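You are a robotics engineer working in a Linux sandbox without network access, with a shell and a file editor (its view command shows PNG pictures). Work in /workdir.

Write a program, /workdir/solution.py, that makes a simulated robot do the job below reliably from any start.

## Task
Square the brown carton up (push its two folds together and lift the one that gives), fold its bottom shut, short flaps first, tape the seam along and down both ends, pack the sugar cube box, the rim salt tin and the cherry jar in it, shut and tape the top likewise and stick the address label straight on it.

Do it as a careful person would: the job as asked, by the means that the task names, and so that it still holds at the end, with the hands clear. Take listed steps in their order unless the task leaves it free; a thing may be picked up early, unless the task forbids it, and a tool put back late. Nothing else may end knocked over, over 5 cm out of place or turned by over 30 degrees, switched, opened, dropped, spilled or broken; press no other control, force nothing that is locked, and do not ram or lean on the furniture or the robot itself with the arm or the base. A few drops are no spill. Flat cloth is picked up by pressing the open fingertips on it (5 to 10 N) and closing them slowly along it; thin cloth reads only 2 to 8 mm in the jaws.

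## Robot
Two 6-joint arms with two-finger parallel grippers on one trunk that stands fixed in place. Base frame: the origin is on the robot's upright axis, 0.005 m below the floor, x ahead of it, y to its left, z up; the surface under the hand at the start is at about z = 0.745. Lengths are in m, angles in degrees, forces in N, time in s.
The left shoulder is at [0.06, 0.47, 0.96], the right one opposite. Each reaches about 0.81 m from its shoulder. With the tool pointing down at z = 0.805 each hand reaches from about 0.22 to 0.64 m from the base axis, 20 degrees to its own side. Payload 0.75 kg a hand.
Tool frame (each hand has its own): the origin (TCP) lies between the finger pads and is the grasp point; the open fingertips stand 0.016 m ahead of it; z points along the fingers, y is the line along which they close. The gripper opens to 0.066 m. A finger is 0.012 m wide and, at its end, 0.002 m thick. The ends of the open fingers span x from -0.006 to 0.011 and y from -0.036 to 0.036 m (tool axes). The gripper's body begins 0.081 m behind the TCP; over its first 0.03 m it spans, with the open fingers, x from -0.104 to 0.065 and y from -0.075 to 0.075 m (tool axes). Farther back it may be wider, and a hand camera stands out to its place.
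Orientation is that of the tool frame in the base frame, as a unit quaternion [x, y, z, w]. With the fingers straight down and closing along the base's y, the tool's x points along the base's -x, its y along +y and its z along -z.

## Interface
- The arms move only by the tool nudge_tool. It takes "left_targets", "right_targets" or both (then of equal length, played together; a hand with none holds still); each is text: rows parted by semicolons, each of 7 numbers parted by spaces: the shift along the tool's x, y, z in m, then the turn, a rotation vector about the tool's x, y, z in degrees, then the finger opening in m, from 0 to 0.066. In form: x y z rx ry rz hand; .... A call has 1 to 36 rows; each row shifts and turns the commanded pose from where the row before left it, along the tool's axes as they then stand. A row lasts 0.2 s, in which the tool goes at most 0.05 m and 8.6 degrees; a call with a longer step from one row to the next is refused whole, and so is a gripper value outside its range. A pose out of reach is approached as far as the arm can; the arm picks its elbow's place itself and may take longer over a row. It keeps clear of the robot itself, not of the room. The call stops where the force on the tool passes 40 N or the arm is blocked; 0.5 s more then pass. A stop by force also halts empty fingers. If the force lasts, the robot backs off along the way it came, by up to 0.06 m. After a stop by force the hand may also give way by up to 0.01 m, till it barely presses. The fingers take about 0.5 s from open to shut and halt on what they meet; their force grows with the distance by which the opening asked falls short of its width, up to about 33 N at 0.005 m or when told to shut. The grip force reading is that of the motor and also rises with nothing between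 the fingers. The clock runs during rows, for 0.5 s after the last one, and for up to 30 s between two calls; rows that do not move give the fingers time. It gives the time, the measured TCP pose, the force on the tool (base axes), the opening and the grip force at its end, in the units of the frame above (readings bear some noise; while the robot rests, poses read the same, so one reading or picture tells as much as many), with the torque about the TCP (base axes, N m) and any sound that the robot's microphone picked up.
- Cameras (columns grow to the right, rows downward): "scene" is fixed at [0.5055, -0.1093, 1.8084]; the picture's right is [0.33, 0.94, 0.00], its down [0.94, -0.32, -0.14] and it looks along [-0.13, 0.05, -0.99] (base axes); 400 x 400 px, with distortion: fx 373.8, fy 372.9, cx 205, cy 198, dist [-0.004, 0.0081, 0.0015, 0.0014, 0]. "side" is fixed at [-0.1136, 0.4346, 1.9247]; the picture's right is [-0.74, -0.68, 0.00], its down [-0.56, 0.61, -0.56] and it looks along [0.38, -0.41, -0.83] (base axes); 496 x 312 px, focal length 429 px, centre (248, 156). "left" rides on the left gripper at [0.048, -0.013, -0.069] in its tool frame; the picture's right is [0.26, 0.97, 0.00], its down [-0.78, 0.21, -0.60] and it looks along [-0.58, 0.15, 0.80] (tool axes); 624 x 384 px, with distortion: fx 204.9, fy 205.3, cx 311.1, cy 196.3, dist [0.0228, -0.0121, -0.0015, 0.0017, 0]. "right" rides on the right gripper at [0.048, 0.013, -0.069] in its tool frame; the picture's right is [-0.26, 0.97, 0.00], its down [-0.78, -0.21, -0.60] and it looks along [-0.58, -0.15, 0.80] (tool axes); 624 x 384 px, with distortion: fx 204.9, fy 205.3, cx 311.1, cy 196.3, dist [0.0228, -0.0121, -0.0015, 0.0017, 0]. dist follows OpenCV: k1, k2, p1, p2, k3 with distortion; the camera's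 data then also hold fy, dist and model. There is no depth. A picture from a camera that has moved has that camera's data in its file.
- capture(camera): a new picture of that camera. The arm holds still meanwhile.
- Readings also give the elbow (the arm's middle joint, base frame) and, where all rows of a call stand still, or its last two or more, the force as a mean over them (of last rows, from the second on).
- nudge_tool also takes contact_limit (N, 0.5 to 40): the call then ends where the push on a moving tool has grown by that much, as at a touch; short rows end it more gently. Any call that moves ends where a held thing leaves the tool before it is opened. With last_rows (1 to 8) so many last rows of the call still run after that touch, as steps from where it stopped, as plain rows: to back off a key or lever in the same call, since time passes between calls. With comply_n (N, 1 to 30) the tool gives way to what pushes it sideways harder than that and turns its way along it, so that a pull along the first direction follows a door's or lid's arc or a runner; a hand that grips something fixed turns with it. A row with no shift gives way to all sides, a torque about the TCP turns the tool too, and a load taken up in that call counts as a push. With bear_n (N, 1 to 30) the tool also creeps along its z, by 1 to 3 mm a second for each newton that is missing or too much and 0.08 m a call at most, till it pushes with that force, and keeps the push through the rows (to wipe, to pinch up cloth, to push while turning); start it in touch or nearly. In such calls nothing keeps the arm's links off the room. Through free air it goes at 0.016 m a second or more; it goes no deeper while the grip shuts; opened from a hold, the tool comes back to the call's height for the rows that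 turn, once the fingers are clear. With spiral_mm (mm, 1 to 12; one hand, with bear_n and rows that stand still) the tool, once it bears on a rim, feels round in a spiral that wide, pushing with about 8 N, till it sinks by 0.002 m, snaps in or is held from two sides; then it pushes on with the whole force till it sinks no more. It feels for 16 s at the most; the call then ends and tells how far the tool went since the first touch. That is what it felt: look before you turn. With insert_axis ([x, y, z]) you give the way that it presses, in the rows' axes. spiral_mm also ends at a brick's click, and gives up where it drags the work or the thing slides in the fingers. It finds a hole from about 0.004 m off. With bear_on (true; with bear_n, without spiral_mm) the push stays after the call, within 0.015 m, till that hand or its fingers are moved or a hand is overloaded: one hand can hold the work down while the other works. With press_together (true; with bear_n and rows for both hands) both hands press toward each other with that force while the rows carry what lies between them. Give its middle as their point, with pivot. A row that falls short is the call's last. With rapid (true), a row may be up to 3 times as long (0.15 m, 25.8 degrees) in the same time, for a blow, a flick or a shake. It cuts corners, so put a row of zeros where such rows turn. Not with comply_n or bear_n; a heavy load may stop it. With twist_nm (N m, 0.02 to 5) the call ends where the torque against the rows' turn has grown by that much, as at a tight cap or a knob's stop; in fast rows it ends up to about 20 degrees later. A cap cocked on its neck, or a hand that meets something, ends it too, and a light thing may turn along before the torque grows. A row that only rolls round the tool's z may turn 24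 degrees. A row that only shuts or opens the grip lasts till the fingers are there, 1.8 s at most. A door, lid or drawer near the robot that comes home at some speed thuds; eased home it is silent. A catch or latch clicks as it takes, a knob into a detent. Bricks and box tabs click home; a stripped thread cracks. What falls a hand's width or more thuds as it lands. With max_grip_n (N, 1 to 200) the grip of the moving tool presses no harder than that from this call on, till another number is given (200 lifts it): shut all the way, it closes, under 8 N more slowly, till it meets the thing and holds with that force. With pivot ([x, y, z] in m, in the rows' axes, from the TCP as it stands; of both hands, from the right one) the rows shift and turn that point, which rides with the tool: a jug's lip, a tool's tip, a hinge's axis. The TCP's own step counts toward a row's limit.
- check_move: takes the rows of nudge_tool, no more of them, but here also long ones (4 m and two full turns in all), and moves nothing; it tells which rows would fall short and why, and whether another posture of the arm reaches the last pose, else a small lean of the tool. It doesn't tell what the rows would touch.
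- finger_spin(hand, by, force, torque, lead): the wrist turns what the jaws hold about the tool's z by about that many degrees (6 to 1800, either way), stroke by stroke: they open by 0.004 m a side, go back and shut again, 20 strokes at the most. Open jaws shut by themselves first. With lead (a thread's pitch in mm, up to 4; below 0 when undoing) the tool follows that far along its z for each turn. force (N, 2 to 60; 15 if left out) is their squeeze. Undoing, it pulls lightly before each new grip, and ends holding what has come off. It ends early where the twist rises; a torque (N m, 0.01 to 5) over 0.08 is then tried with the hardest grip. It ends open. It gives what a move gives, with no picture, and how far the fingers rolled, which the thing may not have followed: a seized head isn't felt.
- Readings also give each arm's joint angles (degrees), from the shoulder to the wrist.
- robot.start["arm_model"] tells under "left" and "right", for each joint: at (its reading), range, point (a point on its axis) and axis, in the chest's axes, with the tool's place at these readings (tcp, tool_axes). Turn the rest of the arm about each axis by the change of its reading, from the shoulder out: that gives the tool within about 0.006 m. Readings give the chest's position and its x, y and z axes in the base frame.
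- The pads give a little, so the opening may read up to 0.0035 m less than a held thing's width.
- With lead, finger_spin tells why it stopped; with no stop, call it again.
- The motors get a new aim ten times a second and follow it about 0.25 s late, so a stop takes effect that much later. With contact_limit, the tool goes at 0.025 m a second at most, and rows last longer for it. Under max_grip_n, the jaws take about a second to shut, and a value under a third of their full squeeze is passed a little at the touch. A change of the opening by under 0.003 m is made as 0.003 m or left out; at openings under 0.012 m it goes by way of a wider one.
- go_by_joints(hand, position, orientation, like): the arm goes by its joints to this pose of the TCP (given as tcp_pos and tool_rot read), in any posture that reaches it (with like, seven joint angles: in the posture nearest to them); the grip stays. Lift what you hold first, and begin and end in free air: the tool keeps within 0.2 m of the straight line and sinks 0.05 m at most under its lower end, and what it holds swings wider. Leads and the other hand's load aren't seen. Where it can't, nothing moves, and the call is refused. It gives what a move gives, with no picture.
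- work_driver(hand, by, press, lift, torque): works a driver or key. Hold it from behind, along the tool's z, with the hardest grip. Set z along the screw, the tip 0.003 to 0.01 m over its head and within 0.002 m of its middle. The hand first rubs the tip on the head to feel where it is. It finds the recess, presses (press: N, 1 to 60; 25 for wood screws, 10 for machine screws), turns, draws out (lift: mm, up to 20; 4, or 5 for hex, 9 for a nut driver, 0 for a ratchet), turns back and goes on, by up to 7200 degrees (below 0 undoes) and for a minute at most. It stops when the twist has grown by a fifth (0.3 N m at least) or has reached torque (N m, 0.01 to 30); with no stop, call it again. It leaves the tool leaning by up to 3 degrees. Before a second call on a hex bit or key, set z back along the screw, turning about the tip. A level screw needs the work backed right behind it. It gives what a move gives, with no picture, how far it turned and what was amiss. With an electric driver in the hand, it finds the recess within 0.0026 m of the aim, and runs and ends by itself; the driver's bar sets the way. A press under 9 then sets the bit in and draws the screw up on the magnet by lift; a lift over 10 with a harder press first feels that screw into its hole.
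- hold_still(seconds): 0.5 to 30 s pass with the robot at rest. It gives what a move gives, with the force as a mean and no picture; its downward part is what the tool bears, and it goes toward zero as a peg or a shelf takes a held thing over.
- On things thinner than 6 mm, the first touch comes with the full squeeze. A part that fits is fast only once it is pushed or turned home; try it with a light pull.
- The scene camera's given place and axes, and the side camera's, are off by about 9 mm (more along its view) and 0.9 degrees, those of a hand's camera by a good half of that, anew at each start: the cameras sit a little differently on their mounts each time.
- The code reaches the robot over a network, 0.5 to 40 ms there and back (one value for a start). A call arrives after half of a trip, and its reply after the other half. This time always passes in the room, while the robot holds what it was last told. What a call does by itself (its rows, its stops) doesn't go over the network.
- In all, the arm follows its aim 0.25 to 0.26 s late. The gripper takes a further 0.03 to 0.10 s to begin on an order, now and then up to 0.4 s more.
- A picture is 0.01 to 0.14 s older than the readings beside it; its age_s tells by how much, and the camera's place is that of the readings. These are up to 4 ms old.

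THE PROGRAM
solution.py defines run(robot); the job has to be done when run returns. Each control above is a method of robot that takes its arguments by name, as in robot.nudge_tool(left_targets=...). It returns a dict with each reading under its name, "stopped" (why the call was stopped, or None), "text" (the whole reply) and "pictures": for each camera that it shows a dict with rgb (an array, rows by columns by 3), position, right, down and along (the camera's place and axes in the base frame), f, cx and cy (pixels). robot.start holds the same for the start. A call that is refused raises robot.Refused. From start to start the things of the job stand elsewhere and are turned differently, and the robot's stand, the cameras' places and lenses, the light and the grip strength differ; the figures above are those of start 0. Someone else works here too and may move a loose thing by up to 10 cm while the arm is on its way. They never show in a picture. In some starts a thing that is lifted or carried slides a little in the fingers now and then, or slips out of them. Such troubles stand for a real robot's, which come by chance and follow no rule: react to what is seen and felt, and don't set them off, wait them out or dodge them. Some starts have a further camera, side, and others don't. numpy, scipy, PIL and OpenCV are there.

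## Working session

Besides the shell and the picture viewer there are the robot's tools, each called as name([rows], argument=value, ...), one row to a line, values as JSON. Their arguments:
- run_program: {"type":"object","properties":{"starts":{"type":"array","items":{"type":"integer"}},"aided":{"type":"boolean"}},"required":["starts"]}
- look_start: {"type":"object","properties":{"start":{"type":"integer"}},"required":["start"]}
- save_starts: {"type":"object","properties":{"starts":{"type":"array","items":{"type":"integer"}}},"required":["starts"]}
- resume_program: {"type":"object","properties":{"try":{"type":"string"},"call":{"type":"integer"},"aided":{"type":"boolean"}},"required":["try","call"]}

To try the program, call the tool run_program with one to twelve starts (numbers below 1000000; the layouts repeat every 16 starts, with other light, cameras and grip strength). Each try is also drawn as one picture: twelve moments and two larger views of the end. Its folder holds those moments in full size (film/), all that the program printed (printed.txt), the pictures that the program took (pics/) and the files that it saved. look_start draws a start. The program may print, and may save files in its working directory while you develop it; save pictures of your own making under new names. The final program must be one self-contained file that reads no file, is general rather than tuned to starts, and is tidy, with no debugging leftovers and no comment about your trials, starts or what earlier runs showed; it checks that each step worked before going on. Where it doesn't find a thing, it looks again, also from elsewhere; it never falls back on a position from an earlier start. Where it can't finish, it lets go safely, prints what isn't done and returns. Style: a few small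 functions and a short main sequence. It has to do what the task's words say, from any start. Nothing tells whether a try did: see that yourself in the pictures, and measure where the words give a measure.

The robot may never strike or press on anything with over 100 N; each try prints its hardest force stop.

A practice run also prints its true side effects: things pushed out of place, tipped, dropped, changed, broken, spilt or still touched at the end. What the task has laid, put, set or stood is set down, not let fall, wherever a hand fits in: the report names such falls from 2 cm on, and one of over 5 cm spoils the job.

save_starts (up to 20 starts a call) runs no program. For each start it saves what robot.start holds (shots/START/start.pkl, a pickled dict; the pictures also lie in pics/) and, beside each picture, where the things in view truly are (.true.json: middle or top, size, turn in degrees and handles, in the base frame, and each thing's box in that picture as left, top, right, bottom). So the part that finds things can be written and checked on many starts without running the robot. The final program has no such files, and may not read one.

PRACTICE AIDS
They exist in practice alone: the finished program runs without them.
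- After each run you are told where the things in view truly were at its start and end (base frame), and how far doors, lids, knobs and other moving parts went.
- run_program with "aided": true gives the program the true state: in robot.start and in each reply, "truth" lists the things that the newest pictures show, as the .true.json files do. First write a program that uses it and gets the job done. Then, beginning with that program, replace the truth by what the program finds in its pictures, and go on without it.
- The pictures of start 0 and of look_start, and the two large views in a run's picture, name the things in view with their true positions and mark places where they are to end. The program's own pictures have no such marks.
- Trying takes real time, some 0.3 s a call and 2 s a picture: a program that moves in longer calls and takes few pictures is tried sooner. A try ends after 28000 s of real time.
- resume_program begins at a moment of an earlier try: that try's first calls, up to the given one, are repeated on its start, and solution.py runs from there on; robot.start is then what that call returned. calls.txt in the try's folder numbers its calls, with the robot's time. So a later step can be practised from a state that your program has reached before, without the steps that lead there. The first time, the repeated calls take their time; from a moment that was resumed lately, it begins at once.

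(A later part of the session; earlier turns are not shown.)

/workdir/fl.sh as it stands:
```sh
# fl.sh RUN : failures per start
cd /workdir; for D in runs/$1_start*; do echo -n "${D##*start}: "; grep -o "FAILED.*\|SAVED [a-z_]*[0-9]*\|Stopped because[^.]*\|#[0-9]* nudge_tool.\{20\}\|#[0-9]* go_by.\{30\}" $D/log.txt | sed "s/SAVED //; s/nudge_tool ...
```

run_program(starts=[18,20,21,23,24,27,28,29,31], aided=true)

```text
start 18: the program ran to its end; ended at 1245 s after 682 calls; force stops 0; side effects: none; picture: runs/102_start18/film.png
truly, at the start (base frame, m): brown carton middle [0.353, -0.16, 0.744], turned -89.0 degrees; sugar cube box middle [0.475, 0.249, 0.759], turned -107.0 degrees; brown carton inside top [0.304, -0.162, 0.83], turned -89.0 degrees; rim salt tin middle [0.427, 0.068, 0.759], turned 107.0 degrees; cherry jar middle [0.583, 0.188, 0.772], turned 15.0 degrees; address label middle [0.606, 0.046, 0.817], turned -130.0 degrees; brown carton left bottom flap middle [0.257, -0.128, 0.751], turned to 0.0 degrees (shut 90.0, open 0.0); brown carton front bottom flap middle [0.254, -0.163, 0.744], turned to 0.0 degrees (shut 90.0, open 0.0); brown carton left wall middle [0.352, -0.125, 0.751], turned to 2.0 degrees (shut 90.0, open 0.0); brown carton left top flap middle [0.447, -0.123, 0.751], turned to 0.0 degrees (shut 90.0, open 0.0); brown carton front top flap middle [0.452, -0.158, 0.744], turned to 0.0 degrees (shut 90.0, open 0.0); brown carton back bottom flap middle [0.258, -0.333, 0.753], turned to 0.0 degrees (shut 90.0, open 0.0); brown carton back wall middle [0.357, -0.33, 0.753], turned to 178.0 degrees (shut 90.0, open 0.0); brown carton back top flap middle [0.456, -0.328, 0.753], turned to 0.0 degrees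 (shut 90.0, open 0.0)
truly, at the end (base frame, m): brown carton middle [0.459, -0.154, 0.799], turned -55.0 degrees; cherry jar middle [0.43, -0.266, 0.779], turned -40.0 degrees; address label middle [0.606, 0.046, 0.817], turned -130.0 degrees; brown carton back top flap middle [0.349, -0.224, 0.855], turned to 90.2 degrees (shut 90.0, open 0.0); brown carton right top flap middle [0.433, -0.265, 0.851], turned to 90.0 degrees (shut 90.0, open 0.0); brown carton back wall middle [0.314, -0.249, 0.799], turned to 88.1 degrees (shut 90.0, open 0.0); red tape gun middle [0.409, -0.642, 0.769], turned 129.0 degrees; brown carton right wall middle [0.457, -0.301, 0.799], turned to 91.9 degrees (shut 90.0, open 0.0)
truly, parts that move: brown carton left bottom flap turns from 90 (shut) to 0 (open) degrees: 0 at the start, 0 to 105.8 on the way, 89.7 at the end; brown carton front bottom flap turns from 90 (shut) to 0 (open) degrees: 0 at the start, 0 to 90.3 on the way, 90 at the end; brown carton left wall turns from 90 (shut) to 0 (open) degrees: 2 at the start, 2 to 135 on the way, 91.9 at the end; brown carton left top flap turns from 90 (shut) to 0 (open) degrees: 0 at the start, 0 to 106.6 on the way, 90 at the end; brown carton front top flap turns from 90 (shut) to 0 (open) degrees: 0 at the start, -0.3 to 90.3 on the way, 90.3 at the end; brown carton back bottom flap turns from 90 (shut) to 0 (open) degrees: 0 at the start, -0.3 to 90.3 on the way, 90.1 at the end; brown carton back wall turns from 90 (shut) to 0 (open) degrees: 178 at the start, 45 to 178 on the way, 88.1 at the end; brown carton back top flap turns from 90 (shut) to 0 (open) degrees: 0 at the start, -0.1 to 90.3 on the way, 90.2 at the end

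start 20: the program ran to its end; ended at 1338 s after 731 calls; force stops 0; side effects: none; picture: runs/102_start20/film.png
truly, at the start (base frame, m): brown carton middle [0.401, -0.137, 0.749], turned -88.0 degrees; sugar cube box middle [0.337, 0.19, 0.764], turned 133.0 degrees; brown carton inside top [0.352, -0.138, 0.835], turned -88.0 degrees; rim salt tin middle [0.296, 0.061, 0.764], turned 123.0 degrees; cherry jar middle [0.429, 0.044, 0.777], turned 159.0 degrees; address label middle [0.541, 0.134, 0.822], turned -113.0 degrees; brown carton left bottom flap middle [0.305, -0.105, 0.756], turned to 0.0 degrees (shut 90.0, open 0.0); brown carton front bottom flap middle [0.303, -0.14, 0.749], turned to 0.0 degrees (shut 90.0, open 0.0); brown carton left wall middle [0.4, -0.102, 0.756], turned to 2.0 degrees (shut 90.0, open 0.0); label feeder middle [0.565, 0.124, 0.784], turned -113.0 degrees; brown carton back bottom flap middle [0.308, -0.31, 0.759], turned to 0.0 degrees (shut 90.0, open 0.0); brown carton left top flap middle [0.495, -0.099, 0.756], turned to 0.0 degrees (shut 90.0, open 0.0); brown carton back wall middle [0.406, -0.307, 0.759], turned to 178.0 degrees (shut 90.0, open 0.0); brown carton front top flap middle [0.5, -0.134, 0.749], turned to 0.0 degrees (shut 90.0, open 0.0); brown carton back top flap middle [0.505, -0.304, 0.759], turned to 0.0 degrees (shut 90.0, open 0.0)
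truly, at the end (base frame, m): brown carton middle [0.498, -0.11, 0.804], turned -45.0 degrees; address label middle [0.454, -0.129, 0.862], turned -136.0 degrees; brown carton back top flap middle [0.401, -0.197, 0.86], turned to 90.1 degrees (shut 90.0, open 0.0); brown carton right top flap middle [0.491, -0.223, 0.856], turned to 89.9 degrees (shut 90.0, open 0.0); brown carton back wall middle [0.37, -0.227, 0.804], turned to 88.0 degrees (shut 90.0, open 0.0); red tape gun middle [0.478, -0.57, 0.776], turned 13.0 degrees
truly, parts that move: brown carton left bottom flap turns from 90 (shut) to 0 (open) degrees: 0 at the start, 0 to 107.4 on the way, 89.7 at the end; brown carton front bottom flap turns from 90 (shut) to 0 (open) degrees: 0 at the start, -0.1 to 90.3 on the way, 90 at the end; brown carton left wall turns from 90 (shut) to 0 (open) degrees: 2 at the start, 2 to 135 on the way, 92 at the end; brown carton back bottom flap turns from 90 (shut) to 0 (open) degrees: 0 at the start, -0.6 to 90.3 on the way, 90 at the end; brown carton left top flap turns from 90 (shut) to 0 (open) degrees: 0 at the start, 0 to 110.4 on the way, 89.9 at the end; brown carton back wall turns from 90 (shut) to 0 (open) degrees: 178 at the start, 45 to 178 on the way, 88 at the end; brown carton front top flap turns from 90 (shut) to 0 (open) degrees: 0 at the start, -0.9 to 90.3 on the way, 90.2 at the end; brown carton back top flap turns from 90 (shut) to 0 (open) degrees: 0 at the start, -0.3 to 90.3 on the way, 90.1 at the end

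start 21: the program ran to its end; ended at 1335 s after 771 calls; force stops 5, the hardest at 40 N; side effects: none; picture: runs/102_start21/film.png
truly, at the start (base frame, m): brown carton middle [0.485, -0.222, 0.74], turned -89.0 degrees; sugar cube box middle [0.289, -0.013, 0.755], turned -69.0 degrees; brown carton inside top [0.436, -0.223, 0.827], turned -89.0 degrees; rim salt tin middle [0.437, 0.182, 0.755], turned 88.0 degrees; cherry jar middle [0.337, 0.171, 0.768], turned -63.0 degrees; address label middle [0.566, 0.072, 0.813], turned -69.0 degrees; brown carton left bottom flap middle [0.389, -0.189, 0.747], turned to 0.0 degrees (shut 90.0, open 0.0); brown carton front bottom flap middle [0.386, -0.224, 0.74], turned to 0.0 degrees (shut 90.0, open 0.0); label feeder middle [0.59, 0.082, 0.776], turned -69.0 degrees; brown carton left wall middle [0.484, -0.187, 0.747], turned to 2.0 degrees (shut 90.0, open 0.0); brown carton back bottom flap middle [0.39, -0.394, 0.75], turned to 0.0 degrees (shut 90.0, open 0.0); brown carton left top flap middle [0.579, -0.185, 0.747], turned to 0.0 degrees (shut 90.0, open 0.0); brown carton back wall middle [0.489, -0.392, 0.75], turned to 178.0 degrees (shut 90.0, open 0.0); brown carton right bottom flap middle [0.395, -0.429, 0.743], turned to -0.0 degrees (shut 90.0, open 0.0); brown carton front top flap middle [0.584, -0.22, 0.74], turned to 0.0 degrees (shut 90.0, open 0.0); brown carton right wall middle [0.49, -0.427, 0.743], turned to 2.0 degrees (shut 90.0, open 0.0)
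truly, at the end (base frame, m): brown carton middle [0.461, -0.15, 0.795], turned -52.0 degrees; cherry jar middle [0.443, -0.266, 0.775], turned -175.0 degrees; address label middle [0.566, 0.072, 0.813], turned -69.0 degrees; brown carton back top flap middle [0.348, -0.232, 0.877], turned to 52.6 degrees (shut 90.0, open 0.0); brown carton right top flap middle [0.44, -0.263, 0.848], turned to 88.8 degrees (shut 90.0, open 0.0); brown carton back wall middle [0.321, -0.253, 0.796], turned to 88.2 degrees (shut 90.0, open 0.0)
truly, parts that move: brown carton left bottom flap turns from 90 (shut) to 0 (open) degrees: 0 at the start, 0 to 108.5 on the way, 89.8 at the end; brown carton front bottom flap turns from 90 (shut) to 0 (open) degrees: 0 at the start, -1.3 to 90.3 on the way, 90 at the end; brown carton left wall turns from 90 (shut) to 0 (open) degrees: 2 at the start, 2 to 135 on the way, 91.8 at the end; brown carton back bottom flap turns from 90 (shut) to 0 (open) degrees: 0 at the start, -1.5 to 90.3 on the way, 90 at the end; brown carton left top flap turns from 90 (shut) to 0 (open) degrees: 0 at the start, 0 to 107.4 on the way, 88.8 at the end; brown carton back wall turns from 90 (shut) to 0 (open) degrees: 178 at the start, 45 to 178 on the way, 88.2 at the end; brown carton right bottom flap turns from 90 (shut) to 0 (open) degrees: -0 at the start, -0 to 106.8 on the way, 89.7 at the end; brown carton front top flap turns from 90 (shut) to 0 (open) degrees: 0 at the start, -0.3 to 90 on the way, 52.8 at the end

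start 23: the program ran to its end; ended at 865 s after 401 calls; force stops 3, the hardest at 40 N; side effects: none; picture: runs/102_start23/film.png
truly, at the start (base frame, m): brown carton middle [0.26, -0.151, 0.741], turned -95.0 degrees; sugar cube box middle [0.337, 0.034, 0.756], turned 32.0 degrees; brown carton inside top [0.211, -0.146, 0.828], turned -95.0 degrees; rim salt tin middle [0.329, 0.149, 0.756], turned 19.0 degrees; cherry jar middle [0.441, -0.05, 0.769], turned -137.0 degrees; address label middle [0.537, 0.08, 0.814], turned -132.0 degrees; label feeder middle [0.556, 0.062, 0.777], turned -132.0 degrees; brown carton left top flap middle [0.358, -0.125, 0.748], turned to 0.0 degrees (shut 90.0, open 0.0); brown carton left wall middle [0.264, -0.116, 0.748], turned to 2.0 degrees (shut 90.0, open 0.0); brown carton front top flap middle [0.359, -0.16, 0.741], turned to 0.0 degrees (shut 90.0, open 0.0); brown carton left bottom flap middle [0.169, -0.107, 0.748], turned to 0.0 degrees (shut 90.0, open 0.0); brown carton back top flap middle [0.343, -0.329, 0.751], turned to 0.0 degrees (shut 90.0, open 0.0); brown carton front bottom flap middle [0.162, -0.142, 0.741], turned to 0.0 degrees (shut 90.0, open 0.0); brown carton back wall middle [0.244, -0.32, 0.751], turned to 178.0 degrees (shut 90.0, open 0.0); brown carton back bottom flap middle [0.146, -0.311, 0.751], turned to 0.0 degrees (shut 90.0, open 0.0)
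truly, at the end (base frame, m): brown carton middle [0.383, -0.299, 0.741], turned -25.0 degrees; sugar cube box middle [0.396, 0.093, 0.756], turned 32.0 degrees; rim salt tin middle [0.329, 0.149, 0.756], turned 19.0 degrees; cherry jar middle [0.541, -0.138, 0.769], turned -106.0 degrees; address label middle [0.537, 0.08, 0.814], turned -132.0 degrees; brown carton back bottom flap middle [0.416, -0.423, 0.902], turned to -11.2 degrees (shut 90.0, open 0.0); brown carton back wall middle [0.458, -0.334, 0.894], turned to 119.0 degrees (shut 90.0, open 0.0); brown carton left bottom flap middle [0.273, -0.353, 0.817], turned to 4.8 degrees (shut 90.0, open 0.0); brown carton left wall middle [0.31, -0.265, 0.818], turned to 61.0 degrees (shut 90.0, open 0.0); brown carton right bottom flap middle [0.482, -0.448, 0.822], turned to 16.2 degrees (shut 90.0, open 0.0); brown carton back top flap middle [0.5, -0.244, 0.894], turned to -0.8 degrees (shut 90.0, open 0.0)
truly, parts that move: brown carton left top flap turns from 90 (shut) to 0 (open) degrees: 0 at the start, -8 to 0 on the way, -1.1 at the end; brown carton left wall turns from 90 (shut) to 0 (open) degrees: 2 at the start, 2 to 135 on the way, 61 at the end; brown carton front top flap turns from 90 (shut) to 0 (open) degrees: 0 at the start, 0 to 13.1 on the way, 2.2 at the end; brown carton left bottom flap turns from 90 (shut) to 0 (open) degrees: 0 at the start, 0 to 18.7 on the way, 4.8 at the end; brown carton back top flap turns from 90 (shut) to 0 (open) degrees: 0 at the start, -3.1 to 1.6 on the way, -0.8 at the end; brown carton front bottom flap turns from 90 (shut) to 0 (open) degrees: 0 at the start, -9.1 to 1.2 on the way, -0.3 at the end; brown carton back wall turns from 90 (shut) to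 0 (open) degrees: 178 at the start, 45 to 178 on the way, 119 at the end; brown carton back bottom flap turns from 90 (shut) to 0 (open) degrees: 0 at the start, -27.8 to 0.1 on the way, -11.2 at the end

start 24: the program ran to its end; ended at 873 s after 513 calls; force stops 0; side effects: none; picture: runs/102_start24/film.png
truly, at the start (base frame, m): brown carton middle [0.444, -0.218, 0.737], turned -76.0 degrees; sugar cube box middle [0.275, 0.048, 0.752], turned 111.0 degrees; brown carton inside top [0.396, -0.23, 0.823], turned -76.0 degrees; rim salt tin middle [0.368, 0.016, 0.752], turned 179.0 degrees; cherry jar middle [0.333, 0.168, 0.765], turned -142.0 degrees; address label middle [0.481, 0.074, 0.81], turned -76.0 degrees; brown carton left bottom flap middle [0.344, -0.207, 0.743], turned to 0.0 degrees (shut 90.0, open 0.0); brown carton front bottom flap middle [0.348, -0.242, 0.737], turned to 0.0 degrees (shut 90.0, open 0.0); label feeder middle [0.506, 0.08, 0.772], turned -76.0 degrees; brown carton left wall middle [0.436, -0.184, 0.743], turned to 2.0 degrees (shut 90.0, open 0.0); brown carton back bottom flap middle [0.389, -0.407, 0.746], turned to 0.0 degrees (shut 90.0, open 0.0); brown carton back wall middle [0.485, -0.383, 0.746], turned to 178.0 degrees (shut 90.0, open 0.0); brown carton left top flap middle [0.528, -0.161, 0.743], turned to 0.0 degrees (shut 90.0, open 0.0); brown carton right bottom flap middle [0.401, -0.44, 0.74], turned to -0.0 degrees (shut 90.0, open 0.0); brown carton front top flap middle [0.54, -0.195, 0.737], turned to 0.0 degrees (shut 90.0, open 0.0); brown carton right wall middle [0.493, -0.417, 0.74], turned to 2.0 degrees (shut 90.0, open 0.0)
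truly, at the end (base frame, m): brown carton middle [0.464, -0.146, 0.792], turned -82.0 degrees; sugar cube box middle [0.275, 0.048, 0.752], turned 111.0 degrees; rim salt tin middle [0.368, 0.016, 0.752], turned 179.0 degrees; cherry jar middle [0.333, 0.168, 0.765], turned -142.0 degrees; address label middle [0.481, 0.074, 0.81], turned -76.0 degrees; brown carton right top flap middle [0.394, -0.276, 0.887], turned to -0.1 degrees (shut 90.0, open 0.0); brown carton back top flap middle [0.292, -0.163, 0.891], turned to 1.1 degrees (shut 90.0, open 0.0)
truly, parts that move: brown carton left bottom flap turns from 90 (shut) to 0 (open) degrees: 0 at the start, 0 to 109.1 on the way, 89.8 at the end; brown carton front bottom flap turns from 90 (shut) to 0 (open) degrees: 0 at the start, 0 to 90.3 on the way, 90.1 at the end; brown carton left wall turns from 90 (shut) to 0 (open) degrees: 2 at the start, 2 to 135 on the way, 91.9 at the end; brown carton back bottom flap turns from 90 (shut) to 0 (open) degrees: 0 at the start, -0.1 to 90.3 on the way, 90.1 at the end; brown carton back wall turns from 90 (shut) to 0 (open) degrees: 178 at the start, 45 to 178 on the way, 88.1 at the end; brown carton left top flap turns from 90 (shut) to 0 (open) degrees: 0 at the start, 0 to 0.1 on the way, 0.1 at the end; brown carton right bottom flap turns from 90 (shut) to 0 (open) degrees: -0 at the start, -0.1 to 109.2 on the way, 89.8 at the end; brown carton front top flap turns from 90 (shut) to 0 (open) degrees: 0 at the start, -0.9 to 2 on the way, -0.8 at the end

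start 27: the program ran to its end; ended at 1220 s after 653 calls; force stops 9, the hardest at 52 N; side effects: none; picture: runs/102_start27/film.png
truly, at the start (base frame, m): brown carton middle [0.422, -0.202, 0.746], turned -116.0 degrees; sugar cube box middle [0.411, 0.032, 0.761], turned 36.0 degrees; brown carton inside top [0.377, -0.18, 0.833], turned -116.0 degrees; rim salt tin middle [0.476, 0.147, 0.761], turned 161.0 degrees; cherry jar middle [0.373, 0.178, 0.774], turned -94.0 degrees; address label middle [0.576, 0.119, 0.82], turned -118.0 degrees; brown carton left bottom flap middle [0.352, -0.129, 0.753], turned to 0.0 degrees (shut 90.0, open 0.0); brown carton front bottom flap middle [0.333, -0.159, 0.746], turned to 0.0 degrees (shut 90.0, open 0.0); brown carton left wall middle [0.437, -0.17, 0.753], turned to 2.0 degrees (shut 90.0, open 0.0); brown carton back bottom flap middle [0.26, -0.313, 0.756], turned to 0.0 degrees (shut 90.0, open 0.0); label feeder middle [0.599, 0.107, 0.782], turned -118.0 degrees; brown carton back wall middle [0.349, -0.355, 0.756], turned to 178.0 degrees (shut 90.0, open 0.0); brown carton right bottom flap middle [0.248, -0.346, 0.749], turned to -0.0 degrees (shut 90.0, open 0.0); brown carton left top flap middle [0.523, -0.211, 0.753], turned to 0.0 degrees (shut 90.0, open 0.0); brown carton front top flap middle [0.511, -0.244, 0.746], turned to 0.0 degrees (shut 90.0, open 0.0); brown carton back top flap middle [0.438, -0.398, 0.756], turned to 0.0 degrees (shut 90.0, open 0.0)
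truly, at the end (base frame, m): brown carton middle [0.398, -0.298, 0.886], turned -12.0 degrees; sugar cube box middle [0.339, 0.082, 0.761], turned 43.0 degrees; brown carton inside top [0.416, -0.212, 0.934], turned -12.0 degrees; rim salt tin middle [0.476, 0.147, 0.761], turned 161.0 degrees; cherry jar middle [0.373, 0.178, 0.774], turned -94.0 degrees; address label middle [0.576, 0.119, 0.82], turned -118.0 degrees; brown carton front bottom flap middle [0.399, -0.294, 0.985], turned to 3.4 degrees (shut 90.0, open 0.0); brown carton left bottom flap middle [0.347, -0.215, 0.979], turned to -1.3 degrees (shut 90.0, open 0.0); brown carton left wall middle [0.347, -0.217, 0.884], turned to 50.0 degrees (shut 90.0, open 0.0); red tape gun middle [0.32, -0.629, 0.773], turned 3.0 degrees; brown carton back bottom flap middle [0.533, -0.188, 0.982], turned to -1.3 degrees (shut 90.0, open 0.0); brown carton front top flap middle [0.397, -0.301, 0.787], turned to -0.4 degrees (shut 90.0, open 0.0); brown carton right bottom flap middle [0.609, -0.304, 0.947], turned to -76.4 degrees (shut 90.0, open 0.0)
truly, parts that move: brown carton left bottom flap turns from 90 (shut) to 0 (open) degrees: 0 at the start, -7.2 to 3.8 on the way, -1.3 at the end; brown carton front bottom flap turns from 90 (shut) to 0 (open) degrees: 0 at the start, 0 to 16 on the way, 3.4 at the end; brown carton left wall turns from 90 (shut) to 0 (open) degrees: 2 at the start, 2 to 96.7 on the way, 50 at the end; brown carton back bottom flap turns from 90 (shut) to 0 (open) degrees: 0 at the start, -2.6 to 0.1 on the way, -1.3 at the end; brown carton back wall turns from 90 (shut) to 0 (open) degrees: 178 at the start, 83.2 to 178 on the way, 130 at the end; brown carton right bottom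 flap turns from 90 (shut) to 0 (open) degrees: -0 at the start, -128.8 to 5.8 on the way, -76.4 at the end; brown carton left top flap turns from 90 (shut) to 0 (open) degrees: 0 at the start, -6.3 to 2.3 on the way, 0.4 at the end; brown carton front top flap turns from 90 (shut) to 0 (open) degrees: 0 at the start, -2.6 to 1.5 on the way, -0.4 at the end

start 28: the program ran to its end; ended at 1150 s after 797 calls; force stops 3, the hardest at 40 N; side effects: none; picture: runs/102_start28/film.png
truly, at the start (base frame, m): brown carton middle [0.382, -0.264, 0.742], turned -102.0 degrees; sugar cube box middle [0.381, 0.129, 0.757], turned -148.0 degrees; brown carton inside top [0.334, -0.254, 0.828], turned -102.0 degrees; rim salt tin middle [0.513, 0.12, 0.757], turned 7.0 degrees; cherry jar middle [0.453, 0.032, 0.77], turned 77.0 degrees; address label middle [0.54, -0.016, 0.815], turned -102.0 degrees; brown carton left wall middle [0.389, -0.23, 0.749], turned to 2.0 degrees (shut 90.0, open 0.0); brown carton left bottom flap middle [0.296, -0.211, 0.749], turned to 0.0 degrees (shut 90.0, open 0.0); brown carton front bottom flap middle [0.285, -0.244, 0.742], turned to 0.0 degrees (shut 90.0, open 0.0); brown carton back wall middle [0.348, -0.431, 0.752], turned to 178.0 degrees (shut 90.0, open 0.0); brown carton back bottom flap middle [0.251, -0.411, 0.752], turned to 0.0 degrees (shut 90.0, open 0.0); brown carton left top flap middle [0.482, -0.249, 0.749], turned to 0.0 degrees (shut 90.0, open 0.0); brown carton front top flap middle [0.479, -0.284, 0.742], turned to 0.0 degrees (shut 90.0, open 0.0); brown carton back top flap middle [0.445, -0.451, 0.752], turned to 0.0 degrees (shut 90.0, open 0.0); label feeder middle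 [0.566, -0.021, 0.777], turned -102.0 degrees
truly, at the end (base frame, m): brown carton middle [0.345, -0.198, 0.881], turned -48.0 degrees; sugar cube box middle [0.381, 0.129, 0.757], turned -148.0 degrees; brown carton inside top [0.409, -0.14, 0.931], turned -48.0 degrees; rim salt tin middle [0.513, 0.12, 0.757], turned 7.0 degrees; cherry jar middle [0.453, 0.032, 0.77], turned 77.0 degrees; address label middle [0.544, -0.008, 0.815], turned -106.0 degrees; brown carton front bottom flap middle [0.344, -0.199, 0.98], turned to -1.3 degrees (shut 90.0, open 0.0); brown carton right bottom flap middle [0.49, -0.224, 0.965], turned to 41.8 degrees (shut 90.0, open 0.0); brown carton right wall middle [0.503, -0.25, 0.881], turned to 74.4 degrees (shut 90.0, open 0.0); brown carton left bottom flap middle [0.344, -0.075, 0.976], turned to 10.0 degrees (shut 90.0, open 0.0); red tape gun middle [0.313, -0.695, 0.769], turned -2.0 degrees
truly, parts that move: brown carton left wall turns from 90 (shut) to 0 (open) degrees: 2 at the start, 2 to 135 on the way, 74.4 at the end; brown carton left bottom flap turns from 90 (shut) to 0 (open) degrees: 0 at the start, 0 to 28.2 on the way, 10 at the end; brown carton front bottom flap turns from 90 (shut) to 0 (open) degrees: 0 at the start, -3.2 to 0 on the way, -1.3 at the end; brown carton back wall turns from 90 (shut) to 0 (open) degrees: 178 at the start, 45 to 178 on the way, 105.6 at the end; brown carton back bottom flap turns from 90 (shut) to 0 (open) degrees: 0 at the start, -23.1 to 0 on the way, -11.5 at the end; brown carton left top flap turns from 90 (shut) to 0 (open) degrees: 0 at the start, -0.4 to 0.1 on the way, 0.1 at the end; brown carton front top flap turns from 90 (shut) to 0 (open) degrees: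 0 at the start, 0 to 17.6 on the way, 6.3 at the end; brown carton back top flap turns from 90 (shut) to 0 (open) degrees: 0 at the start, -1.4 to 5 on the way, -0 at the end

start 29: the program ran to its end; ended at 1446 s after 790 calls; force stops 0; side effects: none; picture: runs/102_start29/film.png
truly, at the start (base frame, m): brown carton middle [0.393, -0.155, 0.744], turned -94.0 degrees; sugar cube box middle [0.305, 0.096, 0.759], turned -94.0 degrees; brown carton inside top [0.344, -0.152, 0.83], turned -94.0 degrees; rim salt tin middle [0.392, 0.019, 0.759], turned 4.0 degrees; cherry jar middle [0.341, 0.19, 0.772], turned -159.0 degrees; address label middle [0.516, 0.112, 0.817], turned -94.0 degrees; brown carton left wall middle [0.395, -0.12, 0.751], turned to 2.0 degrees (shut 90.0, open 0.0); brown carton left bottom flap middle [0.301, -0.114, 0.751], turned to 0.0 degrees (shut 90.0, open 0.0); brown carton front bottom flap middle [0.295, -0.148, 0.744], turned to 0.0 degrees (shut 90.0, open 0.0); brown carton left top flap middle [0.49, -0.126, 0.751], turned to 0.0 degrees (shut 90.0, open 0.0); brown carton front top flap middle [0.492, -0.162, 0.744], turned to 0.0 degrees (shut 90.0, open 0.0); brown carton back wall middle [0.382, -0.325, 0.753], turned to 178.0 degrees (shut 90.0, open 0.0); brown carton back bottom flap middle [0.283, -0.318, 0.753], turned to 0.0 degrees (shut 90.0, open 0.0); brown carton back top flap middle [0.48, -0.331, 0.753], turned to 0.0 degrees (shut 90.0, open 0.0); brown carton right wall middle [0.379, -0.36, 0.747], turned to 2.0 degrees (shut 90.0, open 0.0); brown carton right bottom flap middle [0.285, -0.353, 0.747], turned to -0.0 degrees (shut 90.0, open 0.0)
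truly, at the end (base frame, m): brown carton middle [0.459, -0.15, 0.799], turned -55.0 degrees; address label middle [0.414, -0.165, 0.857], turned -145.0 degrees; brown carton right top flap middle [0.433, -0.261, 0.851], turned to 89.9 degrees (shut 90.0, open 0.0); brown carton back top flap middle [0.349, -0.22, 0.855], turned to 90.1 degrees (shut 90.0, open 0.0); brown carton right wall middle [0.456, -0.298, 0.799], turned to 92.0 degrees (shut 90.0, open 0.0); red tape gun middle [0.382, -0.592, 0.771], turned 5.0 degrees; brown carton back wall middle [0.313, -0.245, 0.799], turned to 88.0 degrees (shut 90.0, open 0.0); brown carton front top flap middle [0.424, -0.175, 0.855], turned to 90.2 degrees (shut 90.0, open 0.0)
truly, parts that move: brown carton left wall turns from 90 (shut) to 0 (open) degrees: 2 at the start, 2 to 135 on the way, 92 at the end; brown carton left bottom flap turns from 90 (shut) to 0 (open) degrees: 0 at the start, 0 to 108.5 on the way, 89.8 at the end; brown carton front bottom flap turns from 90 (shut) to 0 (open) degrees: 0 at the start, 0 to 90.3 on the way, 90 at the end; brown carton left top flap turns from 90 (shut) to 0 (open) degrees: 0 at the start, 0 to 107.8 on the way, 89.9 at the end; brown carton front top flap turns from 90 (shut) to 0 (open) degrees: 0 at the start, -0.8 to 90.3 on the way, 90.2 at the end; brown carton back wall turns from 90 (shut) to 0 (open) degrees: 178 at the start, 45 to 178 on the way, 88 at the end; brown carton back bottom flap turns from 90 (shut) to 0 (open) degrees: 0 at the start, -0.4 to 90.3 on the way, 90 at the end; brown carton back top flap turns from 90 (shut) to 0 (open) degrees: 0 at the start, 0 to 90.3 on the way, 90.1 at the end

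start 31: the program ran to its end; ended at 632 s after 319 calls; force stops 0; side effects: none; picture: runs/102_start31/film.png
truly, at the start (base frame, m): brown carton middle [0.398, -0.13, 0.752], turned -97.0 degrees; sugar cube box middle [0.557, 0.156, 0.767], turned 112.0 degrees; brown carton inside top [0.349, -0.124, 0.838], turned -97.0 degrees; rim salt tin middle [0.571, 0.014, 0.767], turned -62.0 degrees; cherry jar middle [0.415, 0.119, 0.78], turned 146.0 degrees; address label middle [0.661, 0.15, 0.825], turned -109.0 degrees; brown carton left bottom flap middle [0.308, -0.084, 0.759], turned to 0.0 degrees (shut 90.0, open 0.0); brown carton front bottom flap middle [0.3, -0.118, 0.752], turned to 0.0 degrees (shut 90.0, open 0.0); brown carton left wall middle [0.402, -0.095, 0.759], turned to 2.0 degrees (shut 90.0, open 0.0); brown carton back bottom flap middle [0.279, -0.287, 0.761], turned to 0.0 degrees (shut 90.0, open 0.0); brown carton back wall middle [0.377, -0.299, 0.761], turned to 178.0 degrees (shut 90.0, open 0.0); brown carton left top flap middle [0.497, -0.107, 0.759], turned to 0.0 degrees (shut 90.0, open 0.0); brown carton front top flap middle [0.496, -0.142, 0.752], turned to 0.0 degrees (shut 90.0, open 0.0); brown carton back top flap middle [0.476, -0.311, 0.761], turned to 0.0 degrees (shut 90.0, open 0.0); label feeder middle [0.686, 0.141, 0.787], turned -109.0 degrees
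truly, at the end (base frame, m): brown carton middle [0.386, -0.122, 0.752], turned -74.0 degrees; sugar cube box middle [0.557, 0.156, 0.767], turned 112.0 degrees; brown carton inside top [0.339, -0.136, 0.838], turned -74.0 degrees; rim salt tin middle [0.572, 0.016, 0.767], turned -63.0 degrees; cherry jar middle [0.415, 0.119, 0.78], turned 146.0 degrees; address label middle [0.661, 0.15, 0.825], turned -109.0 degrees; brown carton back bottom flap middle [0.334, -0.293, 0.837], turned to 0.1 degrees (shut 90.0, open 0.0); brown carton right bottom flap middle [0.351, -0.336, 0.792], turned to -0.3 degrees (shut 90.0, open 0.0); brown carton back wall middle [0.429, -0.265, 0.837], turned to 151.4 degrees (shut 90.0, open 0.0)
truly, parts that move: brown carton left bottom flap turns from 90 (shut) to 0 (open) degrees: 0 at the start, 0 to 0.2 on the way, 0.2 at the end; brown carton front bottom flap turns from 90 (shut) to 0 (open) degrees: 0 at the start, 0 to 0.4 on the way, 0 at the end; brown carton left wall turns from 90 (shut) to 0 (open) degrees: 2 at the start, 2 to 135 on the way, 28.6 at the end; brown carton back bottom flap turns from 90 (shut) to 0 (open) degrees: 0 at the start, 0 to 0.1 on the way, 0.1 at the end; brown carton back wall turns from 90 (shut) to 0 (open) degrees: 178 at the start, 45 to 178 on the way, 151.4 at the end; brown carton left top flap turns from 90 (shut) to 0 (open) degrees: 0 at the start, 0 to 0.2 on the way, 0.2 at the end; brown carton front top flap turns from 90 (shut) to 0 (open) degrees: 0 at the start, 0 to 0.4 on the way, 0 at the end; brown carton back top flap turns from 90 (shut) to 0 (open) degrees: 0 at the start, 0 to 0.5 on the way, 0.5 at the end
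```

```bash
cd /workdir; W=520 sh fl.sh 102
```

```text
18:  sq89 st118 cr153 pl180 shut220 tape276 up333 pk446 cr463 pl490 shut530 FAILED the right arm does not reach [tape, put_back, enter, entry] fail573 FAILED the tape gun has been moved [tape, take_gun, confirm, require] fail595 FAILED the tape gun has been moved [tape, take_gun, confirm, require] fail619 FAILED the tape gun has been moved [tape, take_gun, confirm, require] fail643 FAILED the tape gun has been moved [tape, take_gun, confirm, require] fail667 Stopped because the tape gun has been moved 

20:  sq127 st156 cr191 pl219 shut259 tape317 up374 pk504 cr521 pl550 shut590 tape648 label717 return_gun717 

21:  sq123 st152 cr186 pl214 shut254 #267 stopped in row 4 (r tape317 up374 FAILED the sugar cube box has been moved [pk, pack, move_away, remove, move_good, reach_good, confirm, require] fail382 #453 stopped in row 7 (l FAILED something has slipped out of the fingers [pk, pack, move_away, remove, move_good, move, play, play, require] fail456 FAILED the hand does not hold the rim salt tin [pk, pack, move_away, remove, move_good, holds, require] fail484 pk571 cr588 pl616 shut656 #669 stopped in row 4 (r #673 stopped in 

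23:  sq163 #178 stopped in row 36 ( FAILED the carton did not roll over [st, require] fail193 FAILED there is no room to move it away [st, make_room, move_away, rehearse] fail228 st276 #298 stopped in row 25 ( #301 stopped in row 4 (r cr316 FAILED there is no room to work on the carton [pl, bring_carton, make_room, rehearse] fail317 FAILED there is no room to work on the carton [pl, bring_carton, make_room, rehearse] fail335 FAILED there is no room to work on the carton [pl, bring_carton, make_room, rehearse] fail353 F

24:  sq127 st155 cr189 pl215 shut255 tape312 up391 FAILED the sugar cube box has been moved [pk, pack, move_away, remove, drag_good, reach_good, confirm, require] fail399 FAILED the sugar cube box has been moved [pk, pack, move_away, remove, move_good, reach_good, confirm, require] fail424 FAILED the sugar cube box has been moved [pk, pack, move_away, remove, drag_good, reach_good, confirm, require] fail449 FAILED the sugar cube box has been moved [pk, pack, move_away, remove, move_good, reach_good, confirm, require] f

27:  #117 stopped in row 2 (r #120 stopped in row 3 (r #123 stopped in row 3 (r FAILED a move was cut short [sq, open_flat, move, play, play] fail126 #175 stopped in row 12 ( #178 stopped in row 3 (l #181 stopped in row 3 (l FAILED a move was cut short [sq, open_flat, move, play, play] fail184 sq248 FAILED there is no room to stand it up [st, make_room, rehearse] fail249 FAILED the sugar cube box has been moved [st, make_room, move_away, remove, move_good, reach_good, confirm, require] fail281 FAILED there is no room t

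28:  sq127 st156 FAILED the fingers met nothing [cr, bring_carton, slide, carry, feel] fail199 #220 stopped in row 11 ( #223 stopped in row 4 (r #226 stopped in row 4 (r FAILED a move was cut short [cr, bring_carton, slide, carry, enter, play, play] fail229 FAILED the carton does not slide [cr, bring_carton] fail403 FAILED the carton does not slide [cr, bring_carton] fail586 FAILED the carton does not slide [cr, bring_carton] fail770 Stopped because the carton does not slide 

29:  sq125 st152 cr186 pl212 shut252 #270 stopped in row 7 (r FAILED something has slipped out of the fingers [tape, take_gun, move, play, play, require] fail274 tape342 up398 #435 stopped in row 6 (l FAILED something has slipped out of the fingers [pk, pack, move_away, remove, move_good, move, play, play, require] fail438 #482 stopped in row 8 (r FAILED something has slipped out of the fingers [pk, pack, move_good, move, play, play, require] fail485 pk555 cr572 pl599 shut639 tape695 label764 return_gun776 

31:  FAILED the fold did not give [sq, open_flat, lift_fold] fail78 sq146 FAILED the carton did not roll over [st, require] fail176 FAILED the fingers met nothing [st, roll_over, carry, feel] fail229 FAILED there is no room to stand it up [st, make_room, rehearse] fail256 FAILED there is no room to stand it up [st, make_room, rehearse] fail282 FAILED there is no room to stand it up [st, make_room, rehearse] fail309 Stopped because there is no room to stand it up 
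```

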